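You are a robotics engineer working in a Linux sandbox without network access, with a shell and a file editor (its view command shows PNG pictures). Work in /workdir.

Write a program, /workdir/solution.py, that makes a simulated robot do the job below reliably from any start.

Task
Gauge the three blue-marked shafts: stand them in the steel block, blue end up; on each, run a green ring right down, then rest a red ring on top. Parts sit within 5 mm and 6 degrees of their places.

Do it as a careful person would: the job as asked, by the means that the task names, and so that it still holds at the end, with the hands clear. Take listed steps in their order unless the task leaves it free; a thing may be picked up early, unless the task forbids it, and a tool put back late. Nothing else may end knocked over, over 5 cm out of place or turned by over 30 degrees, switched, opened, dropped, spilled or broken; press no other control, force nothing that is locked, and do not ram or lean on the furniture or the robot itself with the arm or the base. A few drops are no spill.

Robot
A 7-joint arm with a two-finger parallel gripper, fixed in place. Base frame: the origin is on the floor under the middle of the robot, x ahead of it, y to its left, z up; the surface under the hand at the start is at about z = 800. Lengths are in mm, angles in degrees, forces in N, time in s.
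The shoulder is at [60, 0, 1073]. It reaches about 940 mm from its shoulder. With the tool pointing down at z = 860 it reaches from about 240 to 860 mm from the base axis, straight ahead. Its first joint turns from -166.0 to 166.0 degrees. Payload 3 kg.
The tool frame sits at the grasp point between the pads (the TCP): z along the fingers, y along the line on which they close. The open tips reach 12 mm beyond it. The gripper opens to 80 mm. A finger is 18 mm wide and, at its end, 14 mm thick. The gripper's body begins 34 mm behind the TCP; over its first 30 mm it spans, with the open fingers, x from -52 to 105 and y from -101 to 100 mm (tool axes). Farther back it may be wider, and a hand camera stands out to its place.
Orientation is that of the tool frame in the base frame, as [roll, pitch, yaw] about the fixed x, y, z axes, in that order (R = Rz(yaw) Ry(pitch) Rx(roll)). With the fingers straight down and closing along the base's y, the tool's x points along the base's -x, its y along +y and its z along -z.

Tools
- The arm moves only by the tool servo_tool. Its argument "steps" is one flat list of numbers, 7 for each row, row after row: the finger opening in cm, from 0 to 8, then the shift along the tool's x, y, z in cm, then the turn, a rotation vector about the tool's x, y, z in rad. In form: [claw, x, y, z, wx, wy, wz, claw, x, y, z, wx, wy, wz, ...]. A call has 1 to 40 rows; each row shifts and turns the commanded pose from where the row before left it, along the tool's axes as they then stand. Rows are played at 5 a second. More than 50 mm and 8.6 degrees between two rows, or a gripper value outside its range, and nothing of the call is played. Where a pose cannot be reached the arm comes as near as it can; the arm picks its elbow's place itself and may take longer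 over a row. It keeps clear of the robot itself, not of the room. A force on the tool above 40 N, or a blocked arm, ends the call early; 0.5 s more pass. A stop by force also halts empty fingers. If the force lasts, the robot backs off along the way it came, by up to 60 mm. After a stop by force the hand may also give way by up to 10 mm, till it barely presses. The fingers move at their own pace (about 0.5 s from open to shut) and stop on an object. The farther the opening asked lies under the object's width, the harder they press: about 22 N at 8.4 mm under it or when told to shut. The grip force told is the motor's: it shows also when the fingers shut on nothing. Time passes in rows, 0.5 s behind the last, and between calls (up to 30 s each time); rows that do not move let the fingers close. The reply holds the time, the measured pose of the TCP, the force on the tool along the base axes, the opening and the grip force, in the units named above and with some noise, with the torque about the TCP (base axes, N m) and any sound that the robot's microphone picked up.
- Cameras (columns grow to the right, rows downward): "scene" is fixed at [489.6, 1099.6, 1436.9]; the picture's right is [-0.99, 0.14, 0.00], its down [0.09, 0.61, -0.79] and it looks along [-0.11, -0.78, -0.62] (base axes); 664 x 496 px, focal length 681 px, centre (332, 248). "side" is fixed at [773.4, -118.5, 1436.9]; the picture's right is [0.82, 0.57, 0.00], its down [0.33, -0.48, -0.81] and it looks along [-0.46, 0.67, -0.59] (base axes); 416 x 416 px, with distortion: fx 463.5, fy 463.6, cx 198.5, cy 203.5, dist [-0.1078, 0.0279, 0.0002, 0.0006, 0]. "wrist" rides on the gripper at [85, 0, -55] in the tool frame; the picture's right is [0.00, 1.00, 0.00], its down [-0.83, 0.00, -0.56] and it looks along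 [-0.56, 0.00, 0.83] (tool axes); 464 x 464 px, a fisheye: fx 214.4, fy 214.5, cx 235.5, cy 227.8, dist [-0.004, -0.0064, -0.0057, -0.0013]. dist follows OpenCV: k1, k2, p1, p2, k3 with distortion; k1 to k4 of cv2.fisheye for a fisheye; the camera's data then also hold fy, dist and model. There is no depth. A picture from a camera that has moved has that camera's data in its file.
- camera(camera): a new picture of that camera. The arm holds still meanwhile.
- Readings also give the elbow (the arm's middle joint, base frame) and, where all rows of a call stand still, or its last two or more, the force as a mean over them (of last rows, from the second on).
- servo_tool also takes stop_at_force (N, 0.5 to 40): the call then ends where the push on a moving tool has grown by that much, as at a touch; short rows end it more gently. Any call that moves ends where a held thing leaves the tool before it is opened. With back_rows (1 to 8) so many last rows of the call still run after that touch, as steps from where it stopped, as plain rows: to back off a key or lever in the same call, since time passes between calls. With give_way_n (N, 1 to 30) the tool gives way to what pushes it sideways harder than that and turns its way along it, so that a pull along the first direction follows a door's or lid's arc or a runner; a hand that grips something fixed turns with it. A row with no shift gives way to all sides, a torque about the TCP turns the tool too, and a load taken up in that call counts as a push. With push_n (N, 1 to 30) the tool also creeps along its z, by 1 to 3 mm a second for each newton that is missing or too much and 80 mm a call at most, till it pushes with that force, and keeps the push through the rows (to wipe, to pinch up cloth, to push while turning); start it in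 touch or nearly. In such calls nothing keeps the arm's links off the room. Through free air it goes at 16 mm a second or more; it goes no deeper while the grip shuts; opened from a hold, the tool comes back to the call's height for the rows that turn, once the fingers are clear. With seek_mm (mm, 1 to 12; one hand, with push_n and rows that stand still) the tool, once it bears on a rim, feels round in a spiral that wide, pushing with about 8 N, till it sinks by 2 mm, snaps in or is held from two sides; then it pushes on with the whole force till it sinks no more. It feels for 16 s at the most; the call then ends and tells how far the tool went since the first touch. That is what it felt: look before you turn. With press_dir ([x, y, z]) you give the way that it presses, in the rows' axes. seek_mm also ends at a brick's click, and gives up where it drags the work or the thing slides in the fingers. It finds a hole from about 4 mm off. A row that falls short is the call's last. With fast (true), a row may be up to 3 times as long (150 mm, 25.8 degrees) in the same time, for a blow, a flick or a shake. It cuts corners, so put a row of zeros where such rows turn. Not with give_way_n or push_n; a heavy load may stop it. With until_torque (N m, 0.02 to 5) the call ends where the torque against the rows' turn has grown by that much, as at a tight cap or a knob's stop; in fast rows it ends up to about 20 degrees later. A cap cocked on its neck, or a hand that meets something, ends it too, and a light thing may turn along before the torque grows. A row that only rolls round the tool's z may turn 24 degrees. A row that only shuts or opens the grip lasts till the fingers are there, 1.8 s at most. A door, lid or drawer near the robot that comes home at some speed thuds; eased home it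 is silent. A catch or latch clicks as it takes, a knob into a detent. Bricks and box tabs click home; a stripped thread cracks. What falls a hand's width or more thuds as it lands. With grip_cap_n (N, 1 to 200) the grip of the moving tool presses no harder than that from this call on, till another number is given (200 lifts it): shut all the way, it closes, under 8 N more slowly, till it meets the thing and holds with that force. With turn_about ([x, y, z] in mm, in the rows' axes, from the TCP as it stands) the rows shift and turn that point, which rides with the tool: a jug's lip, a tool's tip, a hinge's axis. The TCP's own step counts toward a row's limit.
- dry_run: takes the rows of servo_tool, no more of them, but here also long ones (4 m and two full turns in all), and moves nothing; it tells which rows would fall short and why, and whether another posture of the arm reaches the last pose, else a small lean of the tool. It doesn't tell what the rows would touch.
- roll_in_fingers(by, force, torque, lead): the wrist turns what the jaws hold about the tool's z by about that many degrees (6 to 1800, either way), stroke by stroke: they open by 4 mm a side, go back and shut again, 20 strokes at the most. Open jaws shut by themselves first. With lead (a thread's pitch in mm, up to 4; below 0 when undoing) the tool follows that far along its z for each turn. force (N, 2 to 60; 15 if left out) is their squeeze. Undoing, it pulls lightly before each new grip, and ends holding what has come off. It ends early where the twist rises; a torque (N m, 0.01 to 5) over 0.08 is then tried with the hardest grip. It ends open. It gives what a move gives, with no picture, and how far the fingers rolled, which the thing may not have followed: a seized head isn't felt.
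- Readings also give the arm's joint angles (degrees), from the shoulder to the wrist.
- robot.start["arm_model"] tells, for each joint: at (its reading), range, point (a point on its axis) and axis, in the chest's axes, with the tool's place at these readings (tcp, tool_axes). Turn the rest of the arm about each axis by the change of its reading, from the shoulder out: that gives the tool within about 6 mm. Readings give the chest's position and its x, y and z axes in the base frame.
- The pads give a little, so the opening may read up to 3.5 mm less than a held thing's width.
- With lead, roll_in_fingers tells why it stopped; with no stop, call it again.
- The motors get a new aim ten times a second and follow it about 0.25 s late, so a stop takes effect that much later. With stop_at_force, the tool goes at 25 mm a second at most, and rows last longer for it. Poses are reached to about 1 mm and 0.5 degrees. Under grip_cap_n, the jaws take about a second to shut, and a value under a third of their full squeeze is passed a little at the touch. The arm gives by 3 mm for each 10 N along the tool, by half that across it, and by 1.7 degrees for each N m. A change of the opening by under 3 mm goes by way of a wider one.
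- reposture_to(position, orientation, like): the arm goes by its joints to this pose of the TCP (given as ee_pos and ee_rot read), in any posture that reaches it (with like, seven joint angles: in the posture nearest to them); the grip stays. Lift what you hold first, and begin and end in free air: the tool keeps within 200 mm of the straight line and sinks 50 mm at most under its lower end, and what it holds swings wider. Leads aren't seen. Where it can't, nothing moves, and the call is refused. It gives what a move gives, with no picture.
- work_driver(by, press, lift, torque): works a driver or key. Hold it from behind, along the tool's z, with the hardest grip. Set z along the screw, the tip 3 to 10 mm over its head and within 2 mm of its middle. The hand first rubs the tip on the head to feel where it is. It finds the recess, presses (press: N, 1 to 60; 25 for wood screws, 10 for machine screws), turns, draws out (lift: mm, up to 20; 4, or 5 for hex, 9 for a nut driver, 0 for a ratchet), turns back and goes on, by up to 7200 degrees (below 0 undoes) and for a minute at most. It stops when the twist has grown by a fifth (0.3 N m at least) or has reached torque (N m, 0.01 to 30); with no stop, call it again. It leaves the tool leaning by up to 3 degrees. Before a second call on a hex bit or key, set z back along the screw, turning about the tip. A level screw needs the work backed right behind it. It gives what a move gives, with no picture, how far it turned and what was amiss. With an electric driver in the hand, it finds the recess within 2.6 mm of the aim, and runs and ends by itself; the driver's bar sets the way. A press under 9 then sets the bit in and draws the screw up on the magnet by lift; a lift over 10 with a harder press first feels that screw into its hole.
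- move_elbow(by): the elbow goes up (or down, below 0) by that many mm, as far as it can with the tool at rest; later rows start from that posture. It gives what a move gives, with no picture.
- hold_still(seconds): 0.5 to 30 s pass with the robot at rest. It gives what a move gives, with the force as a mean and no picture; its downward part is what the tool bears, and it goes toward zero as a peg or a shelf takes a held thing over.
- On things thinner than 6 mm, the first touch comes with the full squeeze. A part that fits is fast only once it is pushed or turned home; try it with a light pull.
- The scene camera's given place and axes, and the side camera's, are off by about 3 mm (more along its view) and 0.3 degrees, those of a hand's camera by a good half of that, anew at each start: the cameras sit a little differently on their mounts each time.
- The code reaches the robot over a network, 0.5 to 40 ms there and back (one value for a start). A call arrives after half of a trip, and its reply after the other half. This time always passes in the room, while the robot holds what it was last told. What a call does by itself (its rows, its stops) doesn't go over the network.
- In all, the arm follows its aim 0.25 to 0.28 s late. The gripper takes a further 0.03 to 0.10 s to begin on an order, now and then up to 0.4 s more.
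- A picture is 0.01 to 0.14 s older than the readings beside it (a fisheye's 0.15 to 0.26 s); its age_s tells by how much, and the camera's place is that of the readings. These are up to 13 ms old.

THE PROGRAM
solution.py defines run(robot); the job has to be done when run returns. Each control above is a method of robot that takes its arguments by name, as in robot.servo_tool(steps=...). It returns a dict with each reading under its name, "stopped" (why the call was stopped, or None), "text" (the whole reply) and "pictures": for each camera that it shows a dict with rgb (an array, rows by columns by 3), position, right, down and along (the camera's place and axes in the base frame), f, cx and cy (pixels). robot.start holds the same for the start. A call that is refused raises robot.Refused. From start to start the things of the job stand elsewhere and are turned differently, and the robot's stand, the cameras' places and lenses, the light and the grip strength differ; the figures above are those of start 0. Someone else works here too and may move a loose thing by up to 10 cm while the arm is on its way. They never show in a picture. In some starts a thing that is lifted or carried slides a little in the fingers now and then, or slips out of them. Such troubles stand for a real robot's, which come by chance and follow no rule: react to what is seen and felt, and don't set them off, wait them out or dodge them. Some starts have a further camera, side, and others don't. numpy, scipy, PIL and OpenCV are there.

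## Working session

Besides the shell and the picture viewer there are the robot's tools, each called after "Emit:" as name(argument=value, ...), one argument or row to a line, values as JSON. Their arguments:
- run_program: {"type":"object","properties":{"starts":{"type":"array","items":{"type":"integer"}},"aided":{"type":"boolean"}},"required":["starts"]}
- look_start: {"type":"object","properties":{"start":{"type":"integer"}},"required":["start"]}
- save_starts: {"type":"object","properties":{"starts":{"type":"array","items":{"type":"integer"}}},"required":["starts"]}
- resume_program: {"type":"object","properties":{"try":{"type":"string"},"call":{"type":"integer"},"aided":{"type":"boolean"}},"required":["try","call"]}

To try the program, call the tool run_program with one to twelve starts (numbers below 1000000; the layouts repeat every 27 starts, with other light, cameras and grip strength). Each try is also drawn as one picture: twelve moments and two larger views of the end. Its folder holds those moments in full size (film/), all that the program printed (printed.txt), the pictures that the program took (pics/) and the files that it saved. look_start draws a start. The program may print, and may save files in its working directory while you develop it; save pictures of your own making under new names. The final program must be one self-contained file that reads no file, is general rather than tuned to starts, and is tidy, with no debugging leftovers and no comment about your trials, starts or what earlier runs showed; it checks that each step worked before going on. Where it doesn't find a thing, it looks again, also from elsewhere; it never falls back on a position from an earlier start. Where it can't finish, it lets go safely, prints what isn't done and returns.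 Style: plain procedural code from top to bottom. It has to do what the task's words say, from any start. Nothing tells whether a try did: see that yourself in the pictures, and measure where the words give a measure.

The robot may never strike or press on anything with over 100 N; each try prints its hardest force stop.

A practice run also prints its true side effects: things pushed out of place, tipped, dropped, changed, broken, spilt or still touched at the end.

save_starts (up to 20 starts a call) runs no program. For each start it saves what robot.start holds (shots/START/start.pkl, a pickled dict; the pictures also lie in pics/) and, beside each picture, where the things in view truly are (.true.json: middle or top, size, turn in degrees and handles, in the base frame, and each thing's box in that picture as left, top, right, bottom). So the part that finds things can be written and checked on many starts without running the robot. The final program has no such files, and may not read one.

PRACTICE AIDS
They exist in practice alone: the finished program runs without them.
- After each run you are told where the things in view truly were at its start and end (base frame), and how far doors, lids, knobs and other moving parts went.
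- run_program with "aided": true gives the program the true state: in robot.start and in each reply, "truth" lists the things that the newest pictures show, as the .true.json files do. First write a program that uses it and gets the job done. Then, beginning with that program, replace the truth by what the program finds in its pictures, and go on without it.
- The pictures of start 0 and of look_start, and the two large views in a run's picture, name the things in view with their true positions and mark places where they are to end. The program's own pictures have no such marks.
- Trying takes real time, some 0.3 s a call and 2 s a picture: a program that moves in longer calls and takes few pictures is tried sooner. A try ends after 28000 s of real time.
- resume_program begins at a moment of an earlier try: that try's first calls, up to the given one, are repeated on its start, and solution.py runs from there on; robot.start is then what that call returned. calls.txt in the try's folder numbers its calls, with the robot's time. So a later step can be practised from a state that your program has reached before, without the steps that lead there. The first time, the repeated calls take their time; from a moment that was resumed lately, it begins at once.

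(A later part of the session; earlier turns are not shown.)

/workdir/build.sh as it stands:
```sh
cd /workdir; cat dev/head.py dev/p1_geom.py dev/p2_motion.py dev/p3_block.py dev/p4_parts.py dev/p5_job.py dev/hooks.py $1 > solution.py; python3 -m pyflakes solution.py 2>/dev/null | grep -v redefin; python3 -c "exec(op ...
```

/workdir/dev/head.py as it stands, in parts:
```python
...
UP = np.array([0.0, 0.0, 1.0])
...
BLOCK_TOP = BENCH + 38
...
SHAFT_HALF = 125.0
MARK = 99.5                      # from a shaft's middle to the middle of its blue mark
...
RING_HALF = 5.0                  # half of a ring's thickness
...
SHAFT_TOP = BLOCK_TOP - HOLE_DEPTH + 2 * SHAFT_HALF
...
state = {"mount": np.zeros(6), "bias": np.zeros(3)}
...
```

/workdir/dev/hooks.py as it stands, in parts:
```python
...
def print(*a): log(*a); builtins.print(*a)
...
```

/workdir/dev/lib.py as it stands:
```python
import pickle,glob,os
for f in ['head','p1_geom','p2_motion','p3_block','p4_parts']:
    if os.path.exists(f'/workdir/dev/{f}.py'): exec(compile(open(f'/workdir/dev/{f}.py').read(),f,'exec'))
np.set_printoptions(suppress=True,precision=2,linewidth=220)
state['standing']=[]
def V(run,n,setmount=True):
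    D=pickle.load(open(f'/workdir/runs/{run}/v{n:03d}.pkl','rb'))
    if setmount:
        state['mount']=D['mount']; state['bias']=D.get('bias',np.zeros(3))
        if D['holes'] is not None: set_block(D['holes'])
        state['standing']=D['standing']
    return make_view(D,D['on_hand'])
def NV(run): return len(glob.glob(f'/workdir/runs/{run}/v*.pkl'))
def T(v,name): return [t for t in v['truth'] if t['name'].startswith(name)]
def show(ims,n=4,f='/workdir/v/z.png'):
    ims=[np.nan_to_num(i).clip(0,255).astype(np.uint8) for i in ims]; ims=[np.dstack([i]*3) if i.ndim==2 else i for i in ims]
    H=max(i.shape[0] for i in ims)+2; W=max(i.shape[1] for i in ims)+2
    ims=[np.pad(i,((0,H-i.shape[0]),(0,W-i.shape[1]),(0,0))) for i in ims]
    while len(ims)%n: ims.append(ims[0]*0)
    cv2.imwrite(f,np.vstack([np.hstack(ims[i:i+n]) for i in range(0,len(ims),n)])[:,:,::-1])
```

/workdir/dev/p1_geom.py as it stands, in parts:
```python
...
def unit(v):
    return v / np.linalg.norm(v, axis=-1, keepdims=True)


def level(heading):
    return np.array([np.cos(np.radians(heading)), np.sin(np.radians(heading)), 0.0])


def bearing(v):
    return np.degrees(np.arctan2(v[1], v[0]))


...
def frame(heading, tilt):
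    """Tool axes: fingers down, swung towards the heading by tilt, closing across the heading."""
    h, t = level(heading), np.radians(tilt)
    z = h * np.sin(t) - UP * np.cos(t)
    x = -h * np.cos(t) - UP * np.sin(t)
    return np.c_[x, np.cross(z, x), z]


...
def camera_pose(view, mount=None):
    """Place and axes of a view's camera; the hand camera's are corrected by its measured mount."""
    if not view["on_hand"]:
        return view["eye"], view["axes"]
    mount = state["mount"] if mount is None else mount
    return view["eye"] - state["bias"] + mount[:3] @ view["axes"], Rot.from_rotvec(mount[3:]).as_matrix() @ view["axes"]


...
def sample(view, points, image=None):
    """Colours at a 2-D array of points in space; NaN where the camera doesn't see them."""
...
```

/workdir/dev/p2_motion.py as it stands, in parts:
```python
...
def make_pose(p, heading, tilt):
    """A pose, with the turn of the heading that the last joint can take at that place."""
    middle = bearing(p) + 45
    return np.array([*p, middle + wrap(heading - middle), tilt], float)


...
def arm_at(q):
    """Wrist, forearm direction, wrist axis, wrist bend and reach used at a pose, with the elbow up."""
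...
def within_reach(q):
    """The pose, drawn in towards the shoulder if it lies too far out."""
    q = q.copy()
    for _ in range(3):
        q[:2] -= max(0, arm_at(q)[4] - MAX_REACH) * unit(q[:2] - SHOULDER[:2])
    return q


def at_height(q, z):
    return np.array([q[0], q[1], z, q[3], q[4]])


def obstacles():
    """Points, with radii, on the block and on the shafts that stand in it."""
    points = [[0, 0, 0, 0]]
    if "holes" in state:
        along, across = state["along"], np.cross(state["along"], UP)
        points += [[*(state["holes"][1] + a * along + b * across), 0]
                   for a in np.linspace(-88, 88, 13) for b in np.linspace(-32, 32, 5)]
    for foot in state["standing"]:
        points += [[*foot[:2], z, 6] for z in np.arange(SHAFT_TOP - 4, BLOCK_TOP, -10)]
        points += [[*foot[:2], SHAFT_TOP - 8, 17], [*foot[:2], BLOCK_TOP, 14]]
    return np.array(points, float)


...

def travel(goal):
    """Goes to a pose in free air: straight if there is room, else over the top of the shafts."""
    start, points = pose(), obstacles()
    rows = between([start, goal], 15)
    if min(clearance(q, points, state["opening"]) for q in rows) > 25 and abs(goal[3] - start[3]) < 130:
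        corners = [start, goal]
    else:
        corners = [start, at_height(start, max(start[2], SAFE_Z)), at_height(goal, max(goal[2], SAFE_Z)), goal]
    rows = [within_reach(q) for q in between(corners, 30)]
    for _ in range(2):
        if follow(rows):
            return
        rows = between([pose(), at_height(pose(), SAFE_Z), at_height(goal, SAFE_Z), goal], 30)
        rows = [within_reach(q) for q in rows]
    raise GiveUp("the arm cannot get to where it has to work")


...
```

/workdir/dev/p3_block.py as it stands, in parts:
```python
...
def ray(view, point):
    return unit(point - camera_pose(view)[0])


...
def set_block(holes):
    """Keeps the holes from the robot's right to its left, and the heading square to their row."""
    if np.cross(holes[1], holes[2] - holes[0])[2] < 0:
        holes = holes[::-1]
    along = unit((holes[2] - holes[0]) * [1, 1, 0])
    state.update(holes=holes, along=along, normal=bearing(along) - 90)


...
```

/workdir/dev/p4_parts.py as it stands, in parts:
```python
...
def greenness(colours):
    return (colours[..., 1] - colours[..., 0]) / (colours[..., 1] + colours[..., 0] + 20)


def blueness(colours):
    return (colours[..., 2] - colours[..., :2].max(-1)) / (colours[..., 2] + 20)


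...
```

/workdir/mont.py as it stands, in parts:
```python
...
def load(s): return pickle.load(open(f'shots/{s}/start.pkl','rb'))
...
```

View /workdir/runs/019_start34/film.png

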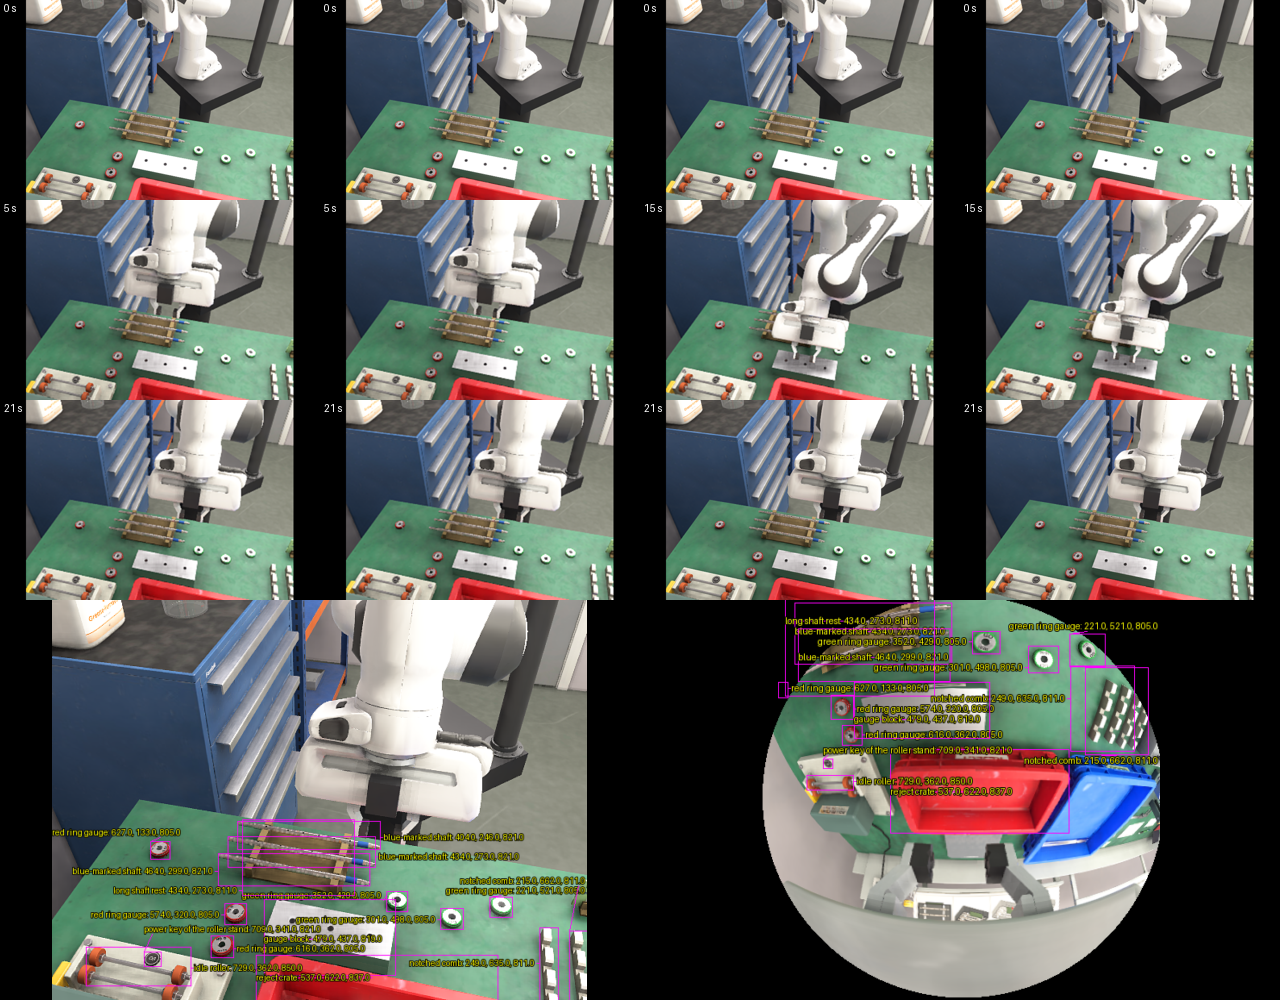

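```bash
cd /workdir; cat dev/lay.py | head -40; python3 - <<'E'
import json,glob
seen={}
for f in sorted(glob.glob('/workdir/shots/*/pics/*.true.json')):
    d=json.load(open(f)); 
    for t in (d if isinstance(d,list) else d.get('things',d)):
        seen.setdefault(t['name'],(f,t))
for k,(f,t) in seen.items(): print(k,{a:b for a,b in t.items() if a in('centre','size','yaw','foot_top_z')},f.split('/')[3])
E
```

```text
import pickle,json,glob,numpy as np
B={0:(515,543),1:(515,614),2:(515,543),3:(479,578),4:(479,508),5:(621,437),6:(585,472),7:(479,437),8:(585,472),9:(515,614),10:(621,508),11:(550,366),12:(515,614),13:(479,578),14:(585,543),15:(585,402),16:(621,508),17:(698,-80),18:(515,543),19:(479,508),20:(621,508),21:(444,543),22:(515,614),23:(515,472),24:(585,614),25:(550,508),26:(444,472)}
for s in range(27):
    th={}
    for ss in (s,s+27):
      for f in glob.glob(f'shots/{ss}/pics/*.true.json'):
        for t in json.load(open(f))['things']: th[(t['name'],tuple(t['centre']))]=t
      if ss==s: th0=dict(th)
    a=np.radians(0 if s==17 else 45); u=np.array([np.cos(a),np.sin(a)]); v=np.array([-u[1],u[0]]); b=np.array(B[s])
    def rel(n): return [(int((t['centre'][:2]-b)@u),int((t['centre'][:2]-b)@v)) for k,t in th0.items() if k[0]==n]
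    yaw=[int(t['yaw']-np.degrees(a)+90) for k,t in th0.items() if k[0]=='blue-marked shaft']
    print(s,'blk',int(b@u),int(b@v),'sh',sorted(rel('blue-marked shaft'))[::-1],yaw[:1],'G',rel('green ring gauge'),'R',rel('red ring gauge'), len(th)-len(th0))
blue-marked shaft {'centre': [418.0, 423.0, 821.0], 'size': [250.0, 10.0, 10.0], 'yaw': -44.0, 'foot_top_z': [815.0, 827.0]} 0
green ring gauge {'centre': [332.0, 653.0, 805.0], 'size': [32.0, 32.0, 10.0], 'yaw': -57.0, 'foot_top_z': [800.0, 810.0]} 0
red ring gauge {'centre': [580.0, 396.0, 805.0], 'size': [32.0, 32.0, 10.0], 'yaw': -116.0, 'foot_top_z': [800.0, 810.0]} 0
long shaft rest {'centre': [447.0, 450.0, 811.0], 'size': [164.0, 116.0, 23.0], 'yaw': -44.0, 'foot_top_z': [800.0, 823.0]} 0
gauge block {'centre': [515.0, 543.0, 819.0], 'size': [176.0, 64.0, 38.0], 'yaw': -45.0, 'foot_top_z': [800.0, 838.0]} 0
stiff lot tag {'centre': [131.0, 711.0, 834.0], 'size': [85.0, 3.0, 58.0], 'yaw': -45.0, 'foot_top_z': [805.0, 863.0]} 0
notched comb {'centre': [284.0, 741.0, 811.0], 'size': [11.0, 123.0, 22.0], 'yaw': -45.0, 'foot_top_z': [800.0, 822.0]} 0
tag stand {'centre': [131.0, 711.0, 810.0], 'size': [60.0, 32.0, 20.0], 'yaw': -45.0, 'foot_top_z': [800.0, 820.0]} 0
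top tool cabinet drawer {'centre': [431.0, -360.0, 841.0]} 10
grey tote {'centre': [671.0, 480.0, 826.0], 'size': [176.0, 139.0, 52.0], 'yaw': -90.0, 'foot_top_z': [800.0, 852.0]} 17
power key of the roller stand {'centre': [744.0, 376.0, 821.0]} 23
idle roller {'centre': [765.0, 397.0, 850.0]} 23
reject crate {'centre': [573.0, 728.0, 837.0], 'size': [300.0, 190.0, 75.0], 'yaw': -45.0, 'foot_top_z': [800.0, 875.0]} 27
```

```bash
cd /workdir; python3 - <<'E'
s=open('dev/p2_motion.py').read()
a=s.index('def obstacles():'); b=s.index('def travel(goal):')
s=s[:a]+'''def obstacles(standing=None):
    """Points, with radii, on the block and on the shafts that stand in it, with their rings."""
    points = [[0, 0, 0, 0]]
    if "holes" in state:
        along, across = state["along"], np.cross(state["along"], UP)
        points += [[*(state["holes"][1] + a * along + b * across - 10 * UP), 0]
                   for a in np.linspace(-88, 88, 13) for b in np.linspace(-32, 32, 5)]
    for index in state["standing"] if standing is None else standing:
        x, y = state["holes"][index][:2]
        points += [[x, y, z, 6] for z in np.arange(SHAFT_TOP - 4, BLOCK_TOP, -10)]
        if state["ringed"] or standing is not None:
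            points += [[x, y, SHAFT_TOP - 8, 17], [x, y, BLOCK_TOP, 14]]
    return np.array(points, float)


def hand_boxes(opening):
    """Boxes round the hand, as lowest and highest corner in the tool's axes."""
    inner, outer = opening / 2, opening / 2 + 15
    return np.array([[[-10, inner, -34], [10, outer, 12]], [[-10, -outer, -34], [10, -inner, 12]],
                     [[-24, -102, -70], [24, 102, -34]], [[-53, -22, -82], [-24, 22, -46]],
                     [[24, -26, -100], [114, 26, -49]],
                     [[-12, inner, -34], [12, outer + 12, -12]], [[-12, -outer - 12, -34], [12, -inner, -12]],
                     [[-33, -102, -105], [33, 102, -70]], [[-36, -92, -165], [36, 0, -105]],
                     [[-48, -48, -280], [48, 48, -105]]])


def clearance(poses, points, opening):
    """The least room between hand or forearm, at any of the poses, and these obstacles."""
    boxes, room = hand_boxes(opening), np.inf
    for q in poses:
        local = (points[:, :3] - q[:3]) @ frame(*q[3:])
        beyond = np.maximum(boxes[:, None, 0] - local, local - boxes[:, None, 1])
        hand = np.linalg.norm(np.maximum(beyond, 0), axis=-1) + np.minimum(beyond.max(-1), 0)
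        wrist, fore, axis = arm_at(q)[:3]
        balls = wrist + np.array([[0, 0], [0, 40], [0, 85], [-70, 80], [-140, 60], [-210, 20], [-290, 0]]) @ [fore, axis]
        arm = np.linalg.norm(balls[:, None] - points[:, :3], axis=-1) - 66
        room = min(room, (np.vstack([hand, arm]) - points[:, 3]).min())
    return room


'''+s[b:]
open('dev/p2_motion.py','w').write(s)
E
cat > dev/t_lay.py <<'E'
exec(open('/workdir/dev/lib.py').read())
import json
B={0:(515,543),1:(515,614),2:(515,543),3:(479,578),4:(479,508),5:(621,437),6:(585,472),7:(479,437),8:(585,472),9:(515,614),10:(621,508),11:(550,366),12:(515,614),13:(479,578),14:(585,543),15:(585,402),16:(621,508),17:(698,-80),18:(515,543),19:(479,508),20:(621,508),21:(444,543),22:(515,614),23:(515,472),24:(585,614),25:(550,508),26:(444,472)}
def things(s):
    th={}
    for f in glob.glob(f'/workdir/shots/{s}/pics/*.true.json'):
        for t in json.load(open(f))['things']: th[(t['name'],tuple(t['centre']))]=t
    return list(th.values())
def setup(s):
    a=0 if s==17 else 45; c=np.array([*B[s],838.]); set_block(c+np.outer([-1,0,1],level(a+90))*56); state['ringed']=False; state['standing']=[]
    u,v=level(a),level(a+90); P=[]
    for (u0,u1,v0,v1,z) in [(77,267,-60,240,875),(105,145,-290,-165,868),(150,230,-300,-160,890),(70,240,-325,-135,818)]:
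        P+=[[*(c*[1,1,0]+x*u+y*v+z*UP),0] for x in np.linspace(u0,u1,5) for y in np.arange(v0,v1+1,15)]
    return c,u,v,np.array(P)
if __name__=='__main__':
  for s in range(27):
    c,u,v,clutter=setup(s); th=things(s); out=[]
    sh=sorted([t for t in th if t['name']=='blue-marked shaft'],key=lambda t:-np.array(t['centre'])@u)
    for k,t in enumerate(sh):
        g=make_pose(np.array(t['centre'])+UP,t['yaw']+180,-34)
        pts=obstacles([2,1,0][:k]); pts=pts[(pts[:,3]==6)|(pts[:,2]==0)]
        out.append(int(clearance([at_height(g,z) for z in range(822,1100,20)],pts,26)) if k else int(clearance([g],obstacles(),26)-10))
    rs=[]
    pts=np.vstack([obstacles([0,1,2]),clutter])
    for t in th:
        if 'ring' in t['name']:
            m=np.array(t['centre']); d=np.linalg.norm((state['holes']-m)[:,:2],axis=1).min()
            if d>190: continue
            best=[]
            for tilt in (0,9,18,27):
                if arm_at(make_pose([*c[:2],1080],state['normal'],tilt))[4]>700: continue
                for turn in range(-105,196,15):
                    g=make_pose(m+9*UP,bearing(m)+turn,tilt)
                    best.append((clearance([within_reach(at_height(g,z)) for z in (814,850,890,930,970,1010)],pts,46),tilt,turn))
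            rs.append('%s d%d r%d n%d'%(t['name'][0],d,max(best)[0],sum(b[0]>12 for b in best)))
    print(s,out,rs)
E
python3 dev/t_lay.py
```

```text
0 [-7, 7, 45] ['g d159 r70 n63', 'r d110 r45 n34', 'r d85 r37 n22', 'r d133 r9 n0']
1 [1, 20, 60] ['g d82 r25 n4', 'g d175 r112 n62', 'r d147 r67 n45', 'r d104 r17 n2']
2 [-1, 21, 61] ['g d180 r76 n48', 'g d178 r117 n78', 'g d92 r23 n5', 'r d177 r83 n77', 'r d149 r42 n52']
3 [-1, 33, 69] ['g d98 r31 n12', 'g d142 r79 n57', 'r d90 r15 n3', 'r d185 r29 n15']
4 [1, 19, 60] ['g d182 r107 n80', 'g d138 r14 n2', 'r d125 r19 n7']
5 [0, 29, 69] ['g d159 r93 n72', 'g d153 r55 n61', 'g d151 r31 n16', 'r d166 r91 n79', 'r d105 r4 n0']
6 [1, 19, 59] ['g d116 r-1 n0', 'r d125 r8 n0', 'r d174 r66 n71']
7 [0, 52, 80] ['g d99 r51 n28', 'g d140 r80 n56', 'r d95 r8 n0', 'r d103 r-7 n0']
8 [0, 32, 73] ['g d138 r67 n50', 'g d101 r9 n0', 'g d86 r36 n24', 'r d174 r93 n78', 'r d112 r-5 n0']
9 [-4, 13, 48] ['g d121 r58 n24', 'g d148 r45 n32', 'r d143 r77 n48', 'r d91 r6 n0']
10 [0, 27, 61] ['g d119 r30 n7', 'g d70 r10 n0', 'r d154 r49 n42']
11 [-1, 38, 75] ['g d169 r108 n78', 'g d119 r9 n0', 'r d162 r48 n38']
12 [0, 37, 77] ['g d111 r27 n2', 'g d172 r99 n56', 'r d77 r5 n0', 'r d169 r113 n61']
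13 [-1, 29, 68] ['g d181 r109 n80', 'g d92 r15 n3', 'r d161 r107 n76', 'r d115 r30 n15']
14 [1, 19, 59] ['g d85 r17 n3', 'g d154 r64 n34', 'g d118 r6 n0', 'r d157 r52 n45', 'r d142 r78 n48']
15 [1, 28, 65] ['g d76 r12 n1', 'g d172 r34 n18', 'r d179 r63 n68', 'r d88 r1 n0']
16 [1, 20, 60] ['g d150 r85 n48', 'r d160 r51 n45']
17 [0, 33, 73] ['g d117 r25 n5', 'g d173 r101 n78', 'r d94 r-4 n0', 'r d140 r42 n29']
18 [0, 46, 86] ['g d156 r37 n23', 'g d80 r4 n0', 'r d123 r70 n42', 'r d166 r31 n12']
19 [-3, 16, 49] ['g d173 r74 n48', 'r d184 r71 n77', 'r d173 r30 n17']
20 [-1, 23, 64] ['g d105 r2 n0', 'r d113 r38 n19']
21 [0, 12, 52] ['g d156 r68 n71', 'g d164 r106 n76', 'r d81 r11 n0']
22 [-1, 11, 51] ['r d131 r78 n36', 'r d100 r32 n18']
23 [0, 23, 61] ['g d186 r125 n81', 'g d120 r68 n43', 'g d148 r43 n22', 'r d112 r18 n7', 'r d171 r39 n37']
24 [0, 25, 64] ['g d124 r66 n21', 'r d113 r37 n17']
25 [-7, 12, 51] ['g d74 r5 n0', 'g d181 r37 n21', 'r d141 r10 n0', 'r d74 r-4 n0']
26 [-1, 7, 46] ['g d151 r86 n67', 'g d165 r35 n17', 'r d106 r0 n0', 'r d88 r9 n0']
```

```bash
cd /workdir; cat > dev/t_lay2.py <<'E'
__name__='x'
exec(open('/workdir/dev/t_lay.py').read())
for s in range(27):
    c,u,v,clutter=setup(s); th=things(s); rs=[]
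    pts=np.vstack([obstacles([0,1,2]),clutter])
    for t in th:
        if 'ring' in t['name']:
            m=np.array(t['centre']); d=np.linalg.norm((state['holes']-m)[:,:2],axis=1).min()
            if d>140: continue
            best=[]
            for tilt in (-36,-27,-18,0,9,18,27):
                for turn in range(-105,196,15):
                    g=make_pose(m+10*UP,bearing(m)+turn,tilt); z=frame(*g[3:])[:,2]
                    h=g-[*(z*100),0,0]; h2=g-[*(z*170),0,0]
                    if arm_at(g)[4]>700: continue
                    path=list(np.linspace(g,h2,7))+[at_height(h2,k) for k in (1000,1030)]
                    best.append((int(clearance([within_reach(q) for q in path],pts,46)),tilt,turn))
            pos=[b for b in best if b[1]>=0]
            if max(pos)[0]<22: rs.append('%s d%d pos%s any%s n%d'%(t['name'][0],d,max(pos),max(best),sum(b[0]>12 for b in best)))
    if rs: print(s,rs)
E
python3 dev/t_lay2.py
```

```text
0 ['r d133 pos(12, 18, 15) any(12, 18, 15) n0']
1 ['g d82 pos(16, 27, -60) any(17, -36, 120) n5', 'r d104 pos(17, 27, 45) any(17, 27, 45) n2']
3 ['r d90 pos(15, 18, 45) any(15, 18, 45) n2']
4 ['g d138 pos(14, 27, -30) any(23, -36, 135) n5']
5 ['r d105 pos(2, 27, 75) any(10, -36, -105) n0']
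6 ['g d116 pos(9, 27, -30) any(9, 27, -30) n0', 'r d125 pos(4, 27, 15) any(4, 27, 15) n0']
7 ['r d95 pos(10, 18, 30) any(20, -36, -105) n1', 'r d103 pos(-7, 27, 120) any(-7, 27, 120) n0']
8 ['g d101 pos(17, 27, -30) any(17, 27, -30) n3', 'r d112 pos(-9, 27, 15) any(-9, 27, 15) n0']
9 ['r d91 pos(8, 27, 45) any(8, 27, 45) n0']
10 ['g d70 pos(10, 27, -60) any(10, 27, -60) n0']
11 ['g d119 pos(16, 27, -30) any(16, 27, -30) n3']
12 ['g d111 pos(0, 27, -30) any(9, -36, 135) n0', 'r d77 pos(5, 27, 45) any(5, 27, 45) n0']
13 ['g d92 pos(15, 27, -45) any(20, -36, 120) n8']
14 ['g d85 pos(17, 27, 60) any(17, 27, 60) n3', 'g d118 pos(5, 27, -30) any(7, -27, 150) n0']
15 ['g d76 pos(13, 27, -45) any(13, 27, -45) n1', 'r d88 pos(4, 18, 30) any(14, -36, -105) n1']
17 ['r d94 pos(-4, 27, 120) any(8, -36, -105) n0']
18 ['g d80 pos(5, 27, -45) any(7, -36, 135) n0']
20 ['g d105 pos(3, 27, -30) any(7, -36, 150) n0']
21 ['r d81 pos(12, 9, 60) any(12, 9, 60) n0']
24 ['r d113 pos(16, 27, 45) any(16, 27, 45) n1']
25 ['g d74 pos(5, 27, -60) any(7, -36, 120) n0', 'r d74 pos(-1, 27, 30) any(4, -36, -105) n0']
26 ['r d106 pos(-1, 27, -45) any(7, -36, 135) n0', 'r d88 pos(9, 9, 45) any(16, -36, -105) n1']
```

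```bash
cd /workdir; cat > dev/t_chk.py <<'E'
exec(open('/workdir/dev/lib.py').read())
def ring_shows(view, middle, colour):
    toward = bearing(camera_pose(view)[0] - middle)
    def tint(radius, height, angles):
        points = middle + height * UP + radius * np.array([[level(toward + a) for a in angles]])
        return np.median(greenness(sample(view, points))) * (1 if colour == "green" else -1)
    rim = tint(16, 0, range(-50, 51, 10))
    edges = min(tint(15, RING_HALF, range(70, 141, 10)), tint(15, RING_HALF, range(-140, -69, 10)))
    face = tint(9, RING_HALF, range(-130, 131, 20))
    return rim, edges, face
def mark_shows(view, hole):
    side = unit(np.cross(ray(view, hole), UP))
    points = hole + (SHAFT_TOP - SHAFT_HALF + MARK - BLOCK_TOP + np.arange(-6, 7, 2))[:, None, None] * UP + np.arange(-14, 15)[:, None] * side
    lanes = np.median(blueness(sample(view, points)), 0)
    return np.nan_to_num(lanes[11:18].max() - max(lanes[:4].min(), lanes[-4:].min()))
import sys
for r in ['016_start2','017_start34','017_start44','017_start59']:
    for n in range(NV(r)):
        v=V(r,n)
        if not v['on_hand'] or v['holes'] is None: continue
        if (v['who']=='lookouts' and n%2) or v['who']=='run' or (v['who']=='place_ring' and v['p'][2]>1093 and v['gap']>40):
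            o=[]
            for h in state['holes']:
                def has(name,z): return any(np.linalg.norm(np.array(t['centre'])-[*h[:2],z])<8 for t in T(v,name))
                s='%s%5.2f '%('S' if has('blue-m',933) else '-',mark_shows(v,h)) if v['p'][2]>1050 else ''
                s+='%s%s'%('G' if has('green',843) else '-',np.array(ring_shows(v,h+5*UP,'green')))
                if v['p'][2]>1050: s+=' %s%s'%('R' if has('red r',1051) else '-',np.array(ring_shows(v,np.array([*h[:2],1051]),'red')))
                o.append(s)
            print(r[-2:],n,int(v['p'][2]),' | '.join(o))
E
python3 dev/t_chk.py
```

```text
t2 15 1008 -[-0.04 -0.04 -0.03] | -[-0.04 -0.05 -0.04] | -[-0.03 -0.04 -0.04]
t2 33 1010 -[-0.04 -0.04 -0.04] | -[-0.04 -0.04 -0.04] | -[-0.03 -0.04 -0.04]
t2 41 1010 G[ 0.32  0.07 -0.01] | -[-0.04 -0.04 -0.05] | -[-0.03 -0.04 -0.04]
t2 49 1007 G[ 0.29  0.08 -0.02] | G[ 0.29  0.06 -0.02] | -[-0.04 -0.04 -0.04]
t2 57 1008 G[ 0.3   0.08 -0.02] | G[ 0.29  0.04 -0.03] | G[ 0.33  0.03 -0.02]
t2 64 1095 S-0.14 G[ 0.13  0.07 -0.02] R[0.6  0.52 0.02] | S 1.30 G[0.13 0.04 0.  ] -[0.43 0.03 0.04] | S 0.27 G[0.13 0.04 0.  ] -[-0.17 -0.19 -0.18]
t2 65 1009 G[ 0.3   0.09 -0.02] | G[ 0.31  0.05 -0.04] | G[ 0.32  0.04 -0.02]
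t2 73 1093 S-0.27 G[ 0.22  0.09 -0.02] R[ 0.6  -0.01  0.01] | S 0.04 G[ 0.19  0.06 -0.02] R[0.51 0.54 0.02] | S 1.43 G[ 0.19  0.06 -0.01] -[0.41 0.04 0.52]
t2 83 1095 S 0.51 G[ 0.27  0.1  -0.02] R[0.58 0.1  0.02] | S 0.47 G[ 0.24  0.08 -0.02] R[ 0.58 -0.01  0.02] | S 1.99 G[ 0.25  0.04 -0.02] R[0.6  0.06 0.02]
t2 84 1106 S 0.32 G[0.27 0.04 0.  ] R[0.25 0.01 0.02] | S 0.40 G[ 0.28  0.03 -0.01] R[0.33 0.04 0.03] | S-0.04 G[ 0.27  0.02 -0.01] R[0.02 0.02 0.03]
34 15 1009 -[-0.03 -0.03 -0.03] | -[-0.03 -0.03 -0.03] | -[-0.02 -0.03 -0.02]
34 33 1010 -[-0.03 -0.03 -0.03] | -[-0.03 -0.03 -0.03] | -[-0.02 -0.03 -0.02]
34 41 1010 G[ 0.33  0.07 -0.01] | -[-0.03 -0.04 -0.04] | -[-0.02 -0.03 -0.03]
34 49 1009 G[ 0.32  0.11 -0.02] | G[ 0.32  0.08 -0.03] | -[-0.02 -0.03 -0.02]
34 57 1008 G[ 0.34  0.09 -0.02] | G[ 0.36  0.09 -0.04] | G[ 0.34  0.09 -0.02]
34 65 1094 S 1.00 G[ 0.18  0.08 -0.01] R[0.61 0.49 0.02] | S 1.75 G[ 0.25  0.08 -0.01] -[0.37 0.02 0.01] | S 0.20 G[0.2  0.06 0.  ] -[-0.17 -0.2  -0.19]
34 71 1011 G[ 0.31  0.1  -0.02] | G[ 0.32  0.09 -0.03] | G[ 0.34  0.1  -0.02]
34 83 1010 G[ 0.31  0.09 -0.02] | G[ 0.37  0.09 -0.03] | G[ 0.35  0.1  -0.01]
34 101 1106 S 0.44 G[ 0.29  0.07 -0.01] R[0.43 0.01 0.05] | S 0.40 G[ 0.26  0.05 -0.01] -[-0.03 -0.   -0.  ] | S 0.19 G[ 0.28  0.08 -0.01] -[ 0.   -0.    0.01]
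44 15 1010 -[-0.02 -0.03 -0.02] | -[-0.03 -0.03 -0.02] | -[-0.01 -0.02 -0.02]
44 33 1009 -[-0.03 -0.02 -0.02] | -[-0.03 -0.03 -0.03] | -[-0.01 -0.02 -0.02]
44 41 1010 G[ 0.27  0.06 -0.01] | -[-0.03 -0.03 -0.03] | -[-0.01 -0.02 -0.02]
44 49 1009 G[ 0.25  0.06 -0.01] | G[ 0.29  0.07 -0.01] | -[-0.01 -0.02 -0.02]
44 57 1010 G[ 0.3   0.06 -0.01] | G[ 0.29  0.06 -0.01] | G[ 0.31  0.06 -0.01]
44 65 1094 S 0.81 G[ 0.14  0.04 -0.01] R[0.57 0.53 0.01] | S 1.81 G[ 0.13  0.03 -0.  ] -[0.45 0.01 0.01] | S 0.27 G[ 0.13  0.03 -0.  ] -[-0.16 -0.2  -0.19]
44 75 1094 S 0.46 G[ 0.24  0.08 -0.01] R[0.58 0.1  0.02] | S 3.17 G[ 0.18  0.08 -0.01] R[0.6  0.09 0.01] | S 2.88 G[ 0.2   0.06 -0.01] -[ 0.12 -0.25 -0.25]
59 15 1010 -[-0.05 -0.05 -0.05] | -[-0.06 -0.06 -0.06] | -[-0.05 -0.05 -0.05]
59 33 1010 -[-0.07 -0.06 -0.06] | -[-0.06 -0.06 -0.06] | -[-0.05 -0.05 -0.05]
59 41 1008 G[ 0.28  0.03 -0.04] | -[-0.06 -0.06 -0.06] | -[-0.05 -0.05 -0.05]
59 49 1008 G[ 0.25  0.04 -0.06] | G[ 0.2   0.03 -0.04] | -[-0.05 -0.06 -0.05]
59 57 1011 G[ 0.27  0.01 -0.05] | G[ 0.26  0.05 -0.06] | G[ 0.28  0.04 -0.04]
59 64 1095 S 0.53 G[ 0.05  0.05 -0.04] R[0.61 0.55 0.05] | S 1.14 G[ 0.04  0.03 -0.  ] -[0.33 0.06 0.08] | S 0.35 G[0.03 0.02 0.  ] -[-0.14 -0.17 -0.15]
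59 65 1010 G[ 0.25  0.04 -0.05] | G[ 0.25  0.05 -0.05] | G[ 0.28  0.05 -0.04]
59 73 1095 S-0.55 G[ 0.16  0.09 -0.05] R[0.61 0.06 0.04] | S 0.18 G[ 0.09  0.04 -0.05] R[0.61 0.57 0.04] | S 1.23 G[ 0.06  0.04 -0.  ] -[0.37 0.15 0.72]
59 82 1095 S 0.50 G[ 0.24  0.05 -0.05] R[0.54 0.14 0.05] | S 0.60 G[ 0.16  0.08 -0.05] R[0.61 0.16 0.04] | S 1.97 G[ 0.12  0.07 -0.05] R[0.6  0.13 0.05]
59 83 1106 S 0.02 G[ 0.23  0.02 -0.04] R[0.04 0.04 0.04] | S 0.45 G[ 0.18  0.03 -0.04] R[0.48 0.14 0.05] | S 0.11 G[ 0.19  0.04 -0.03] R[0.19 0.05 0.05]
```

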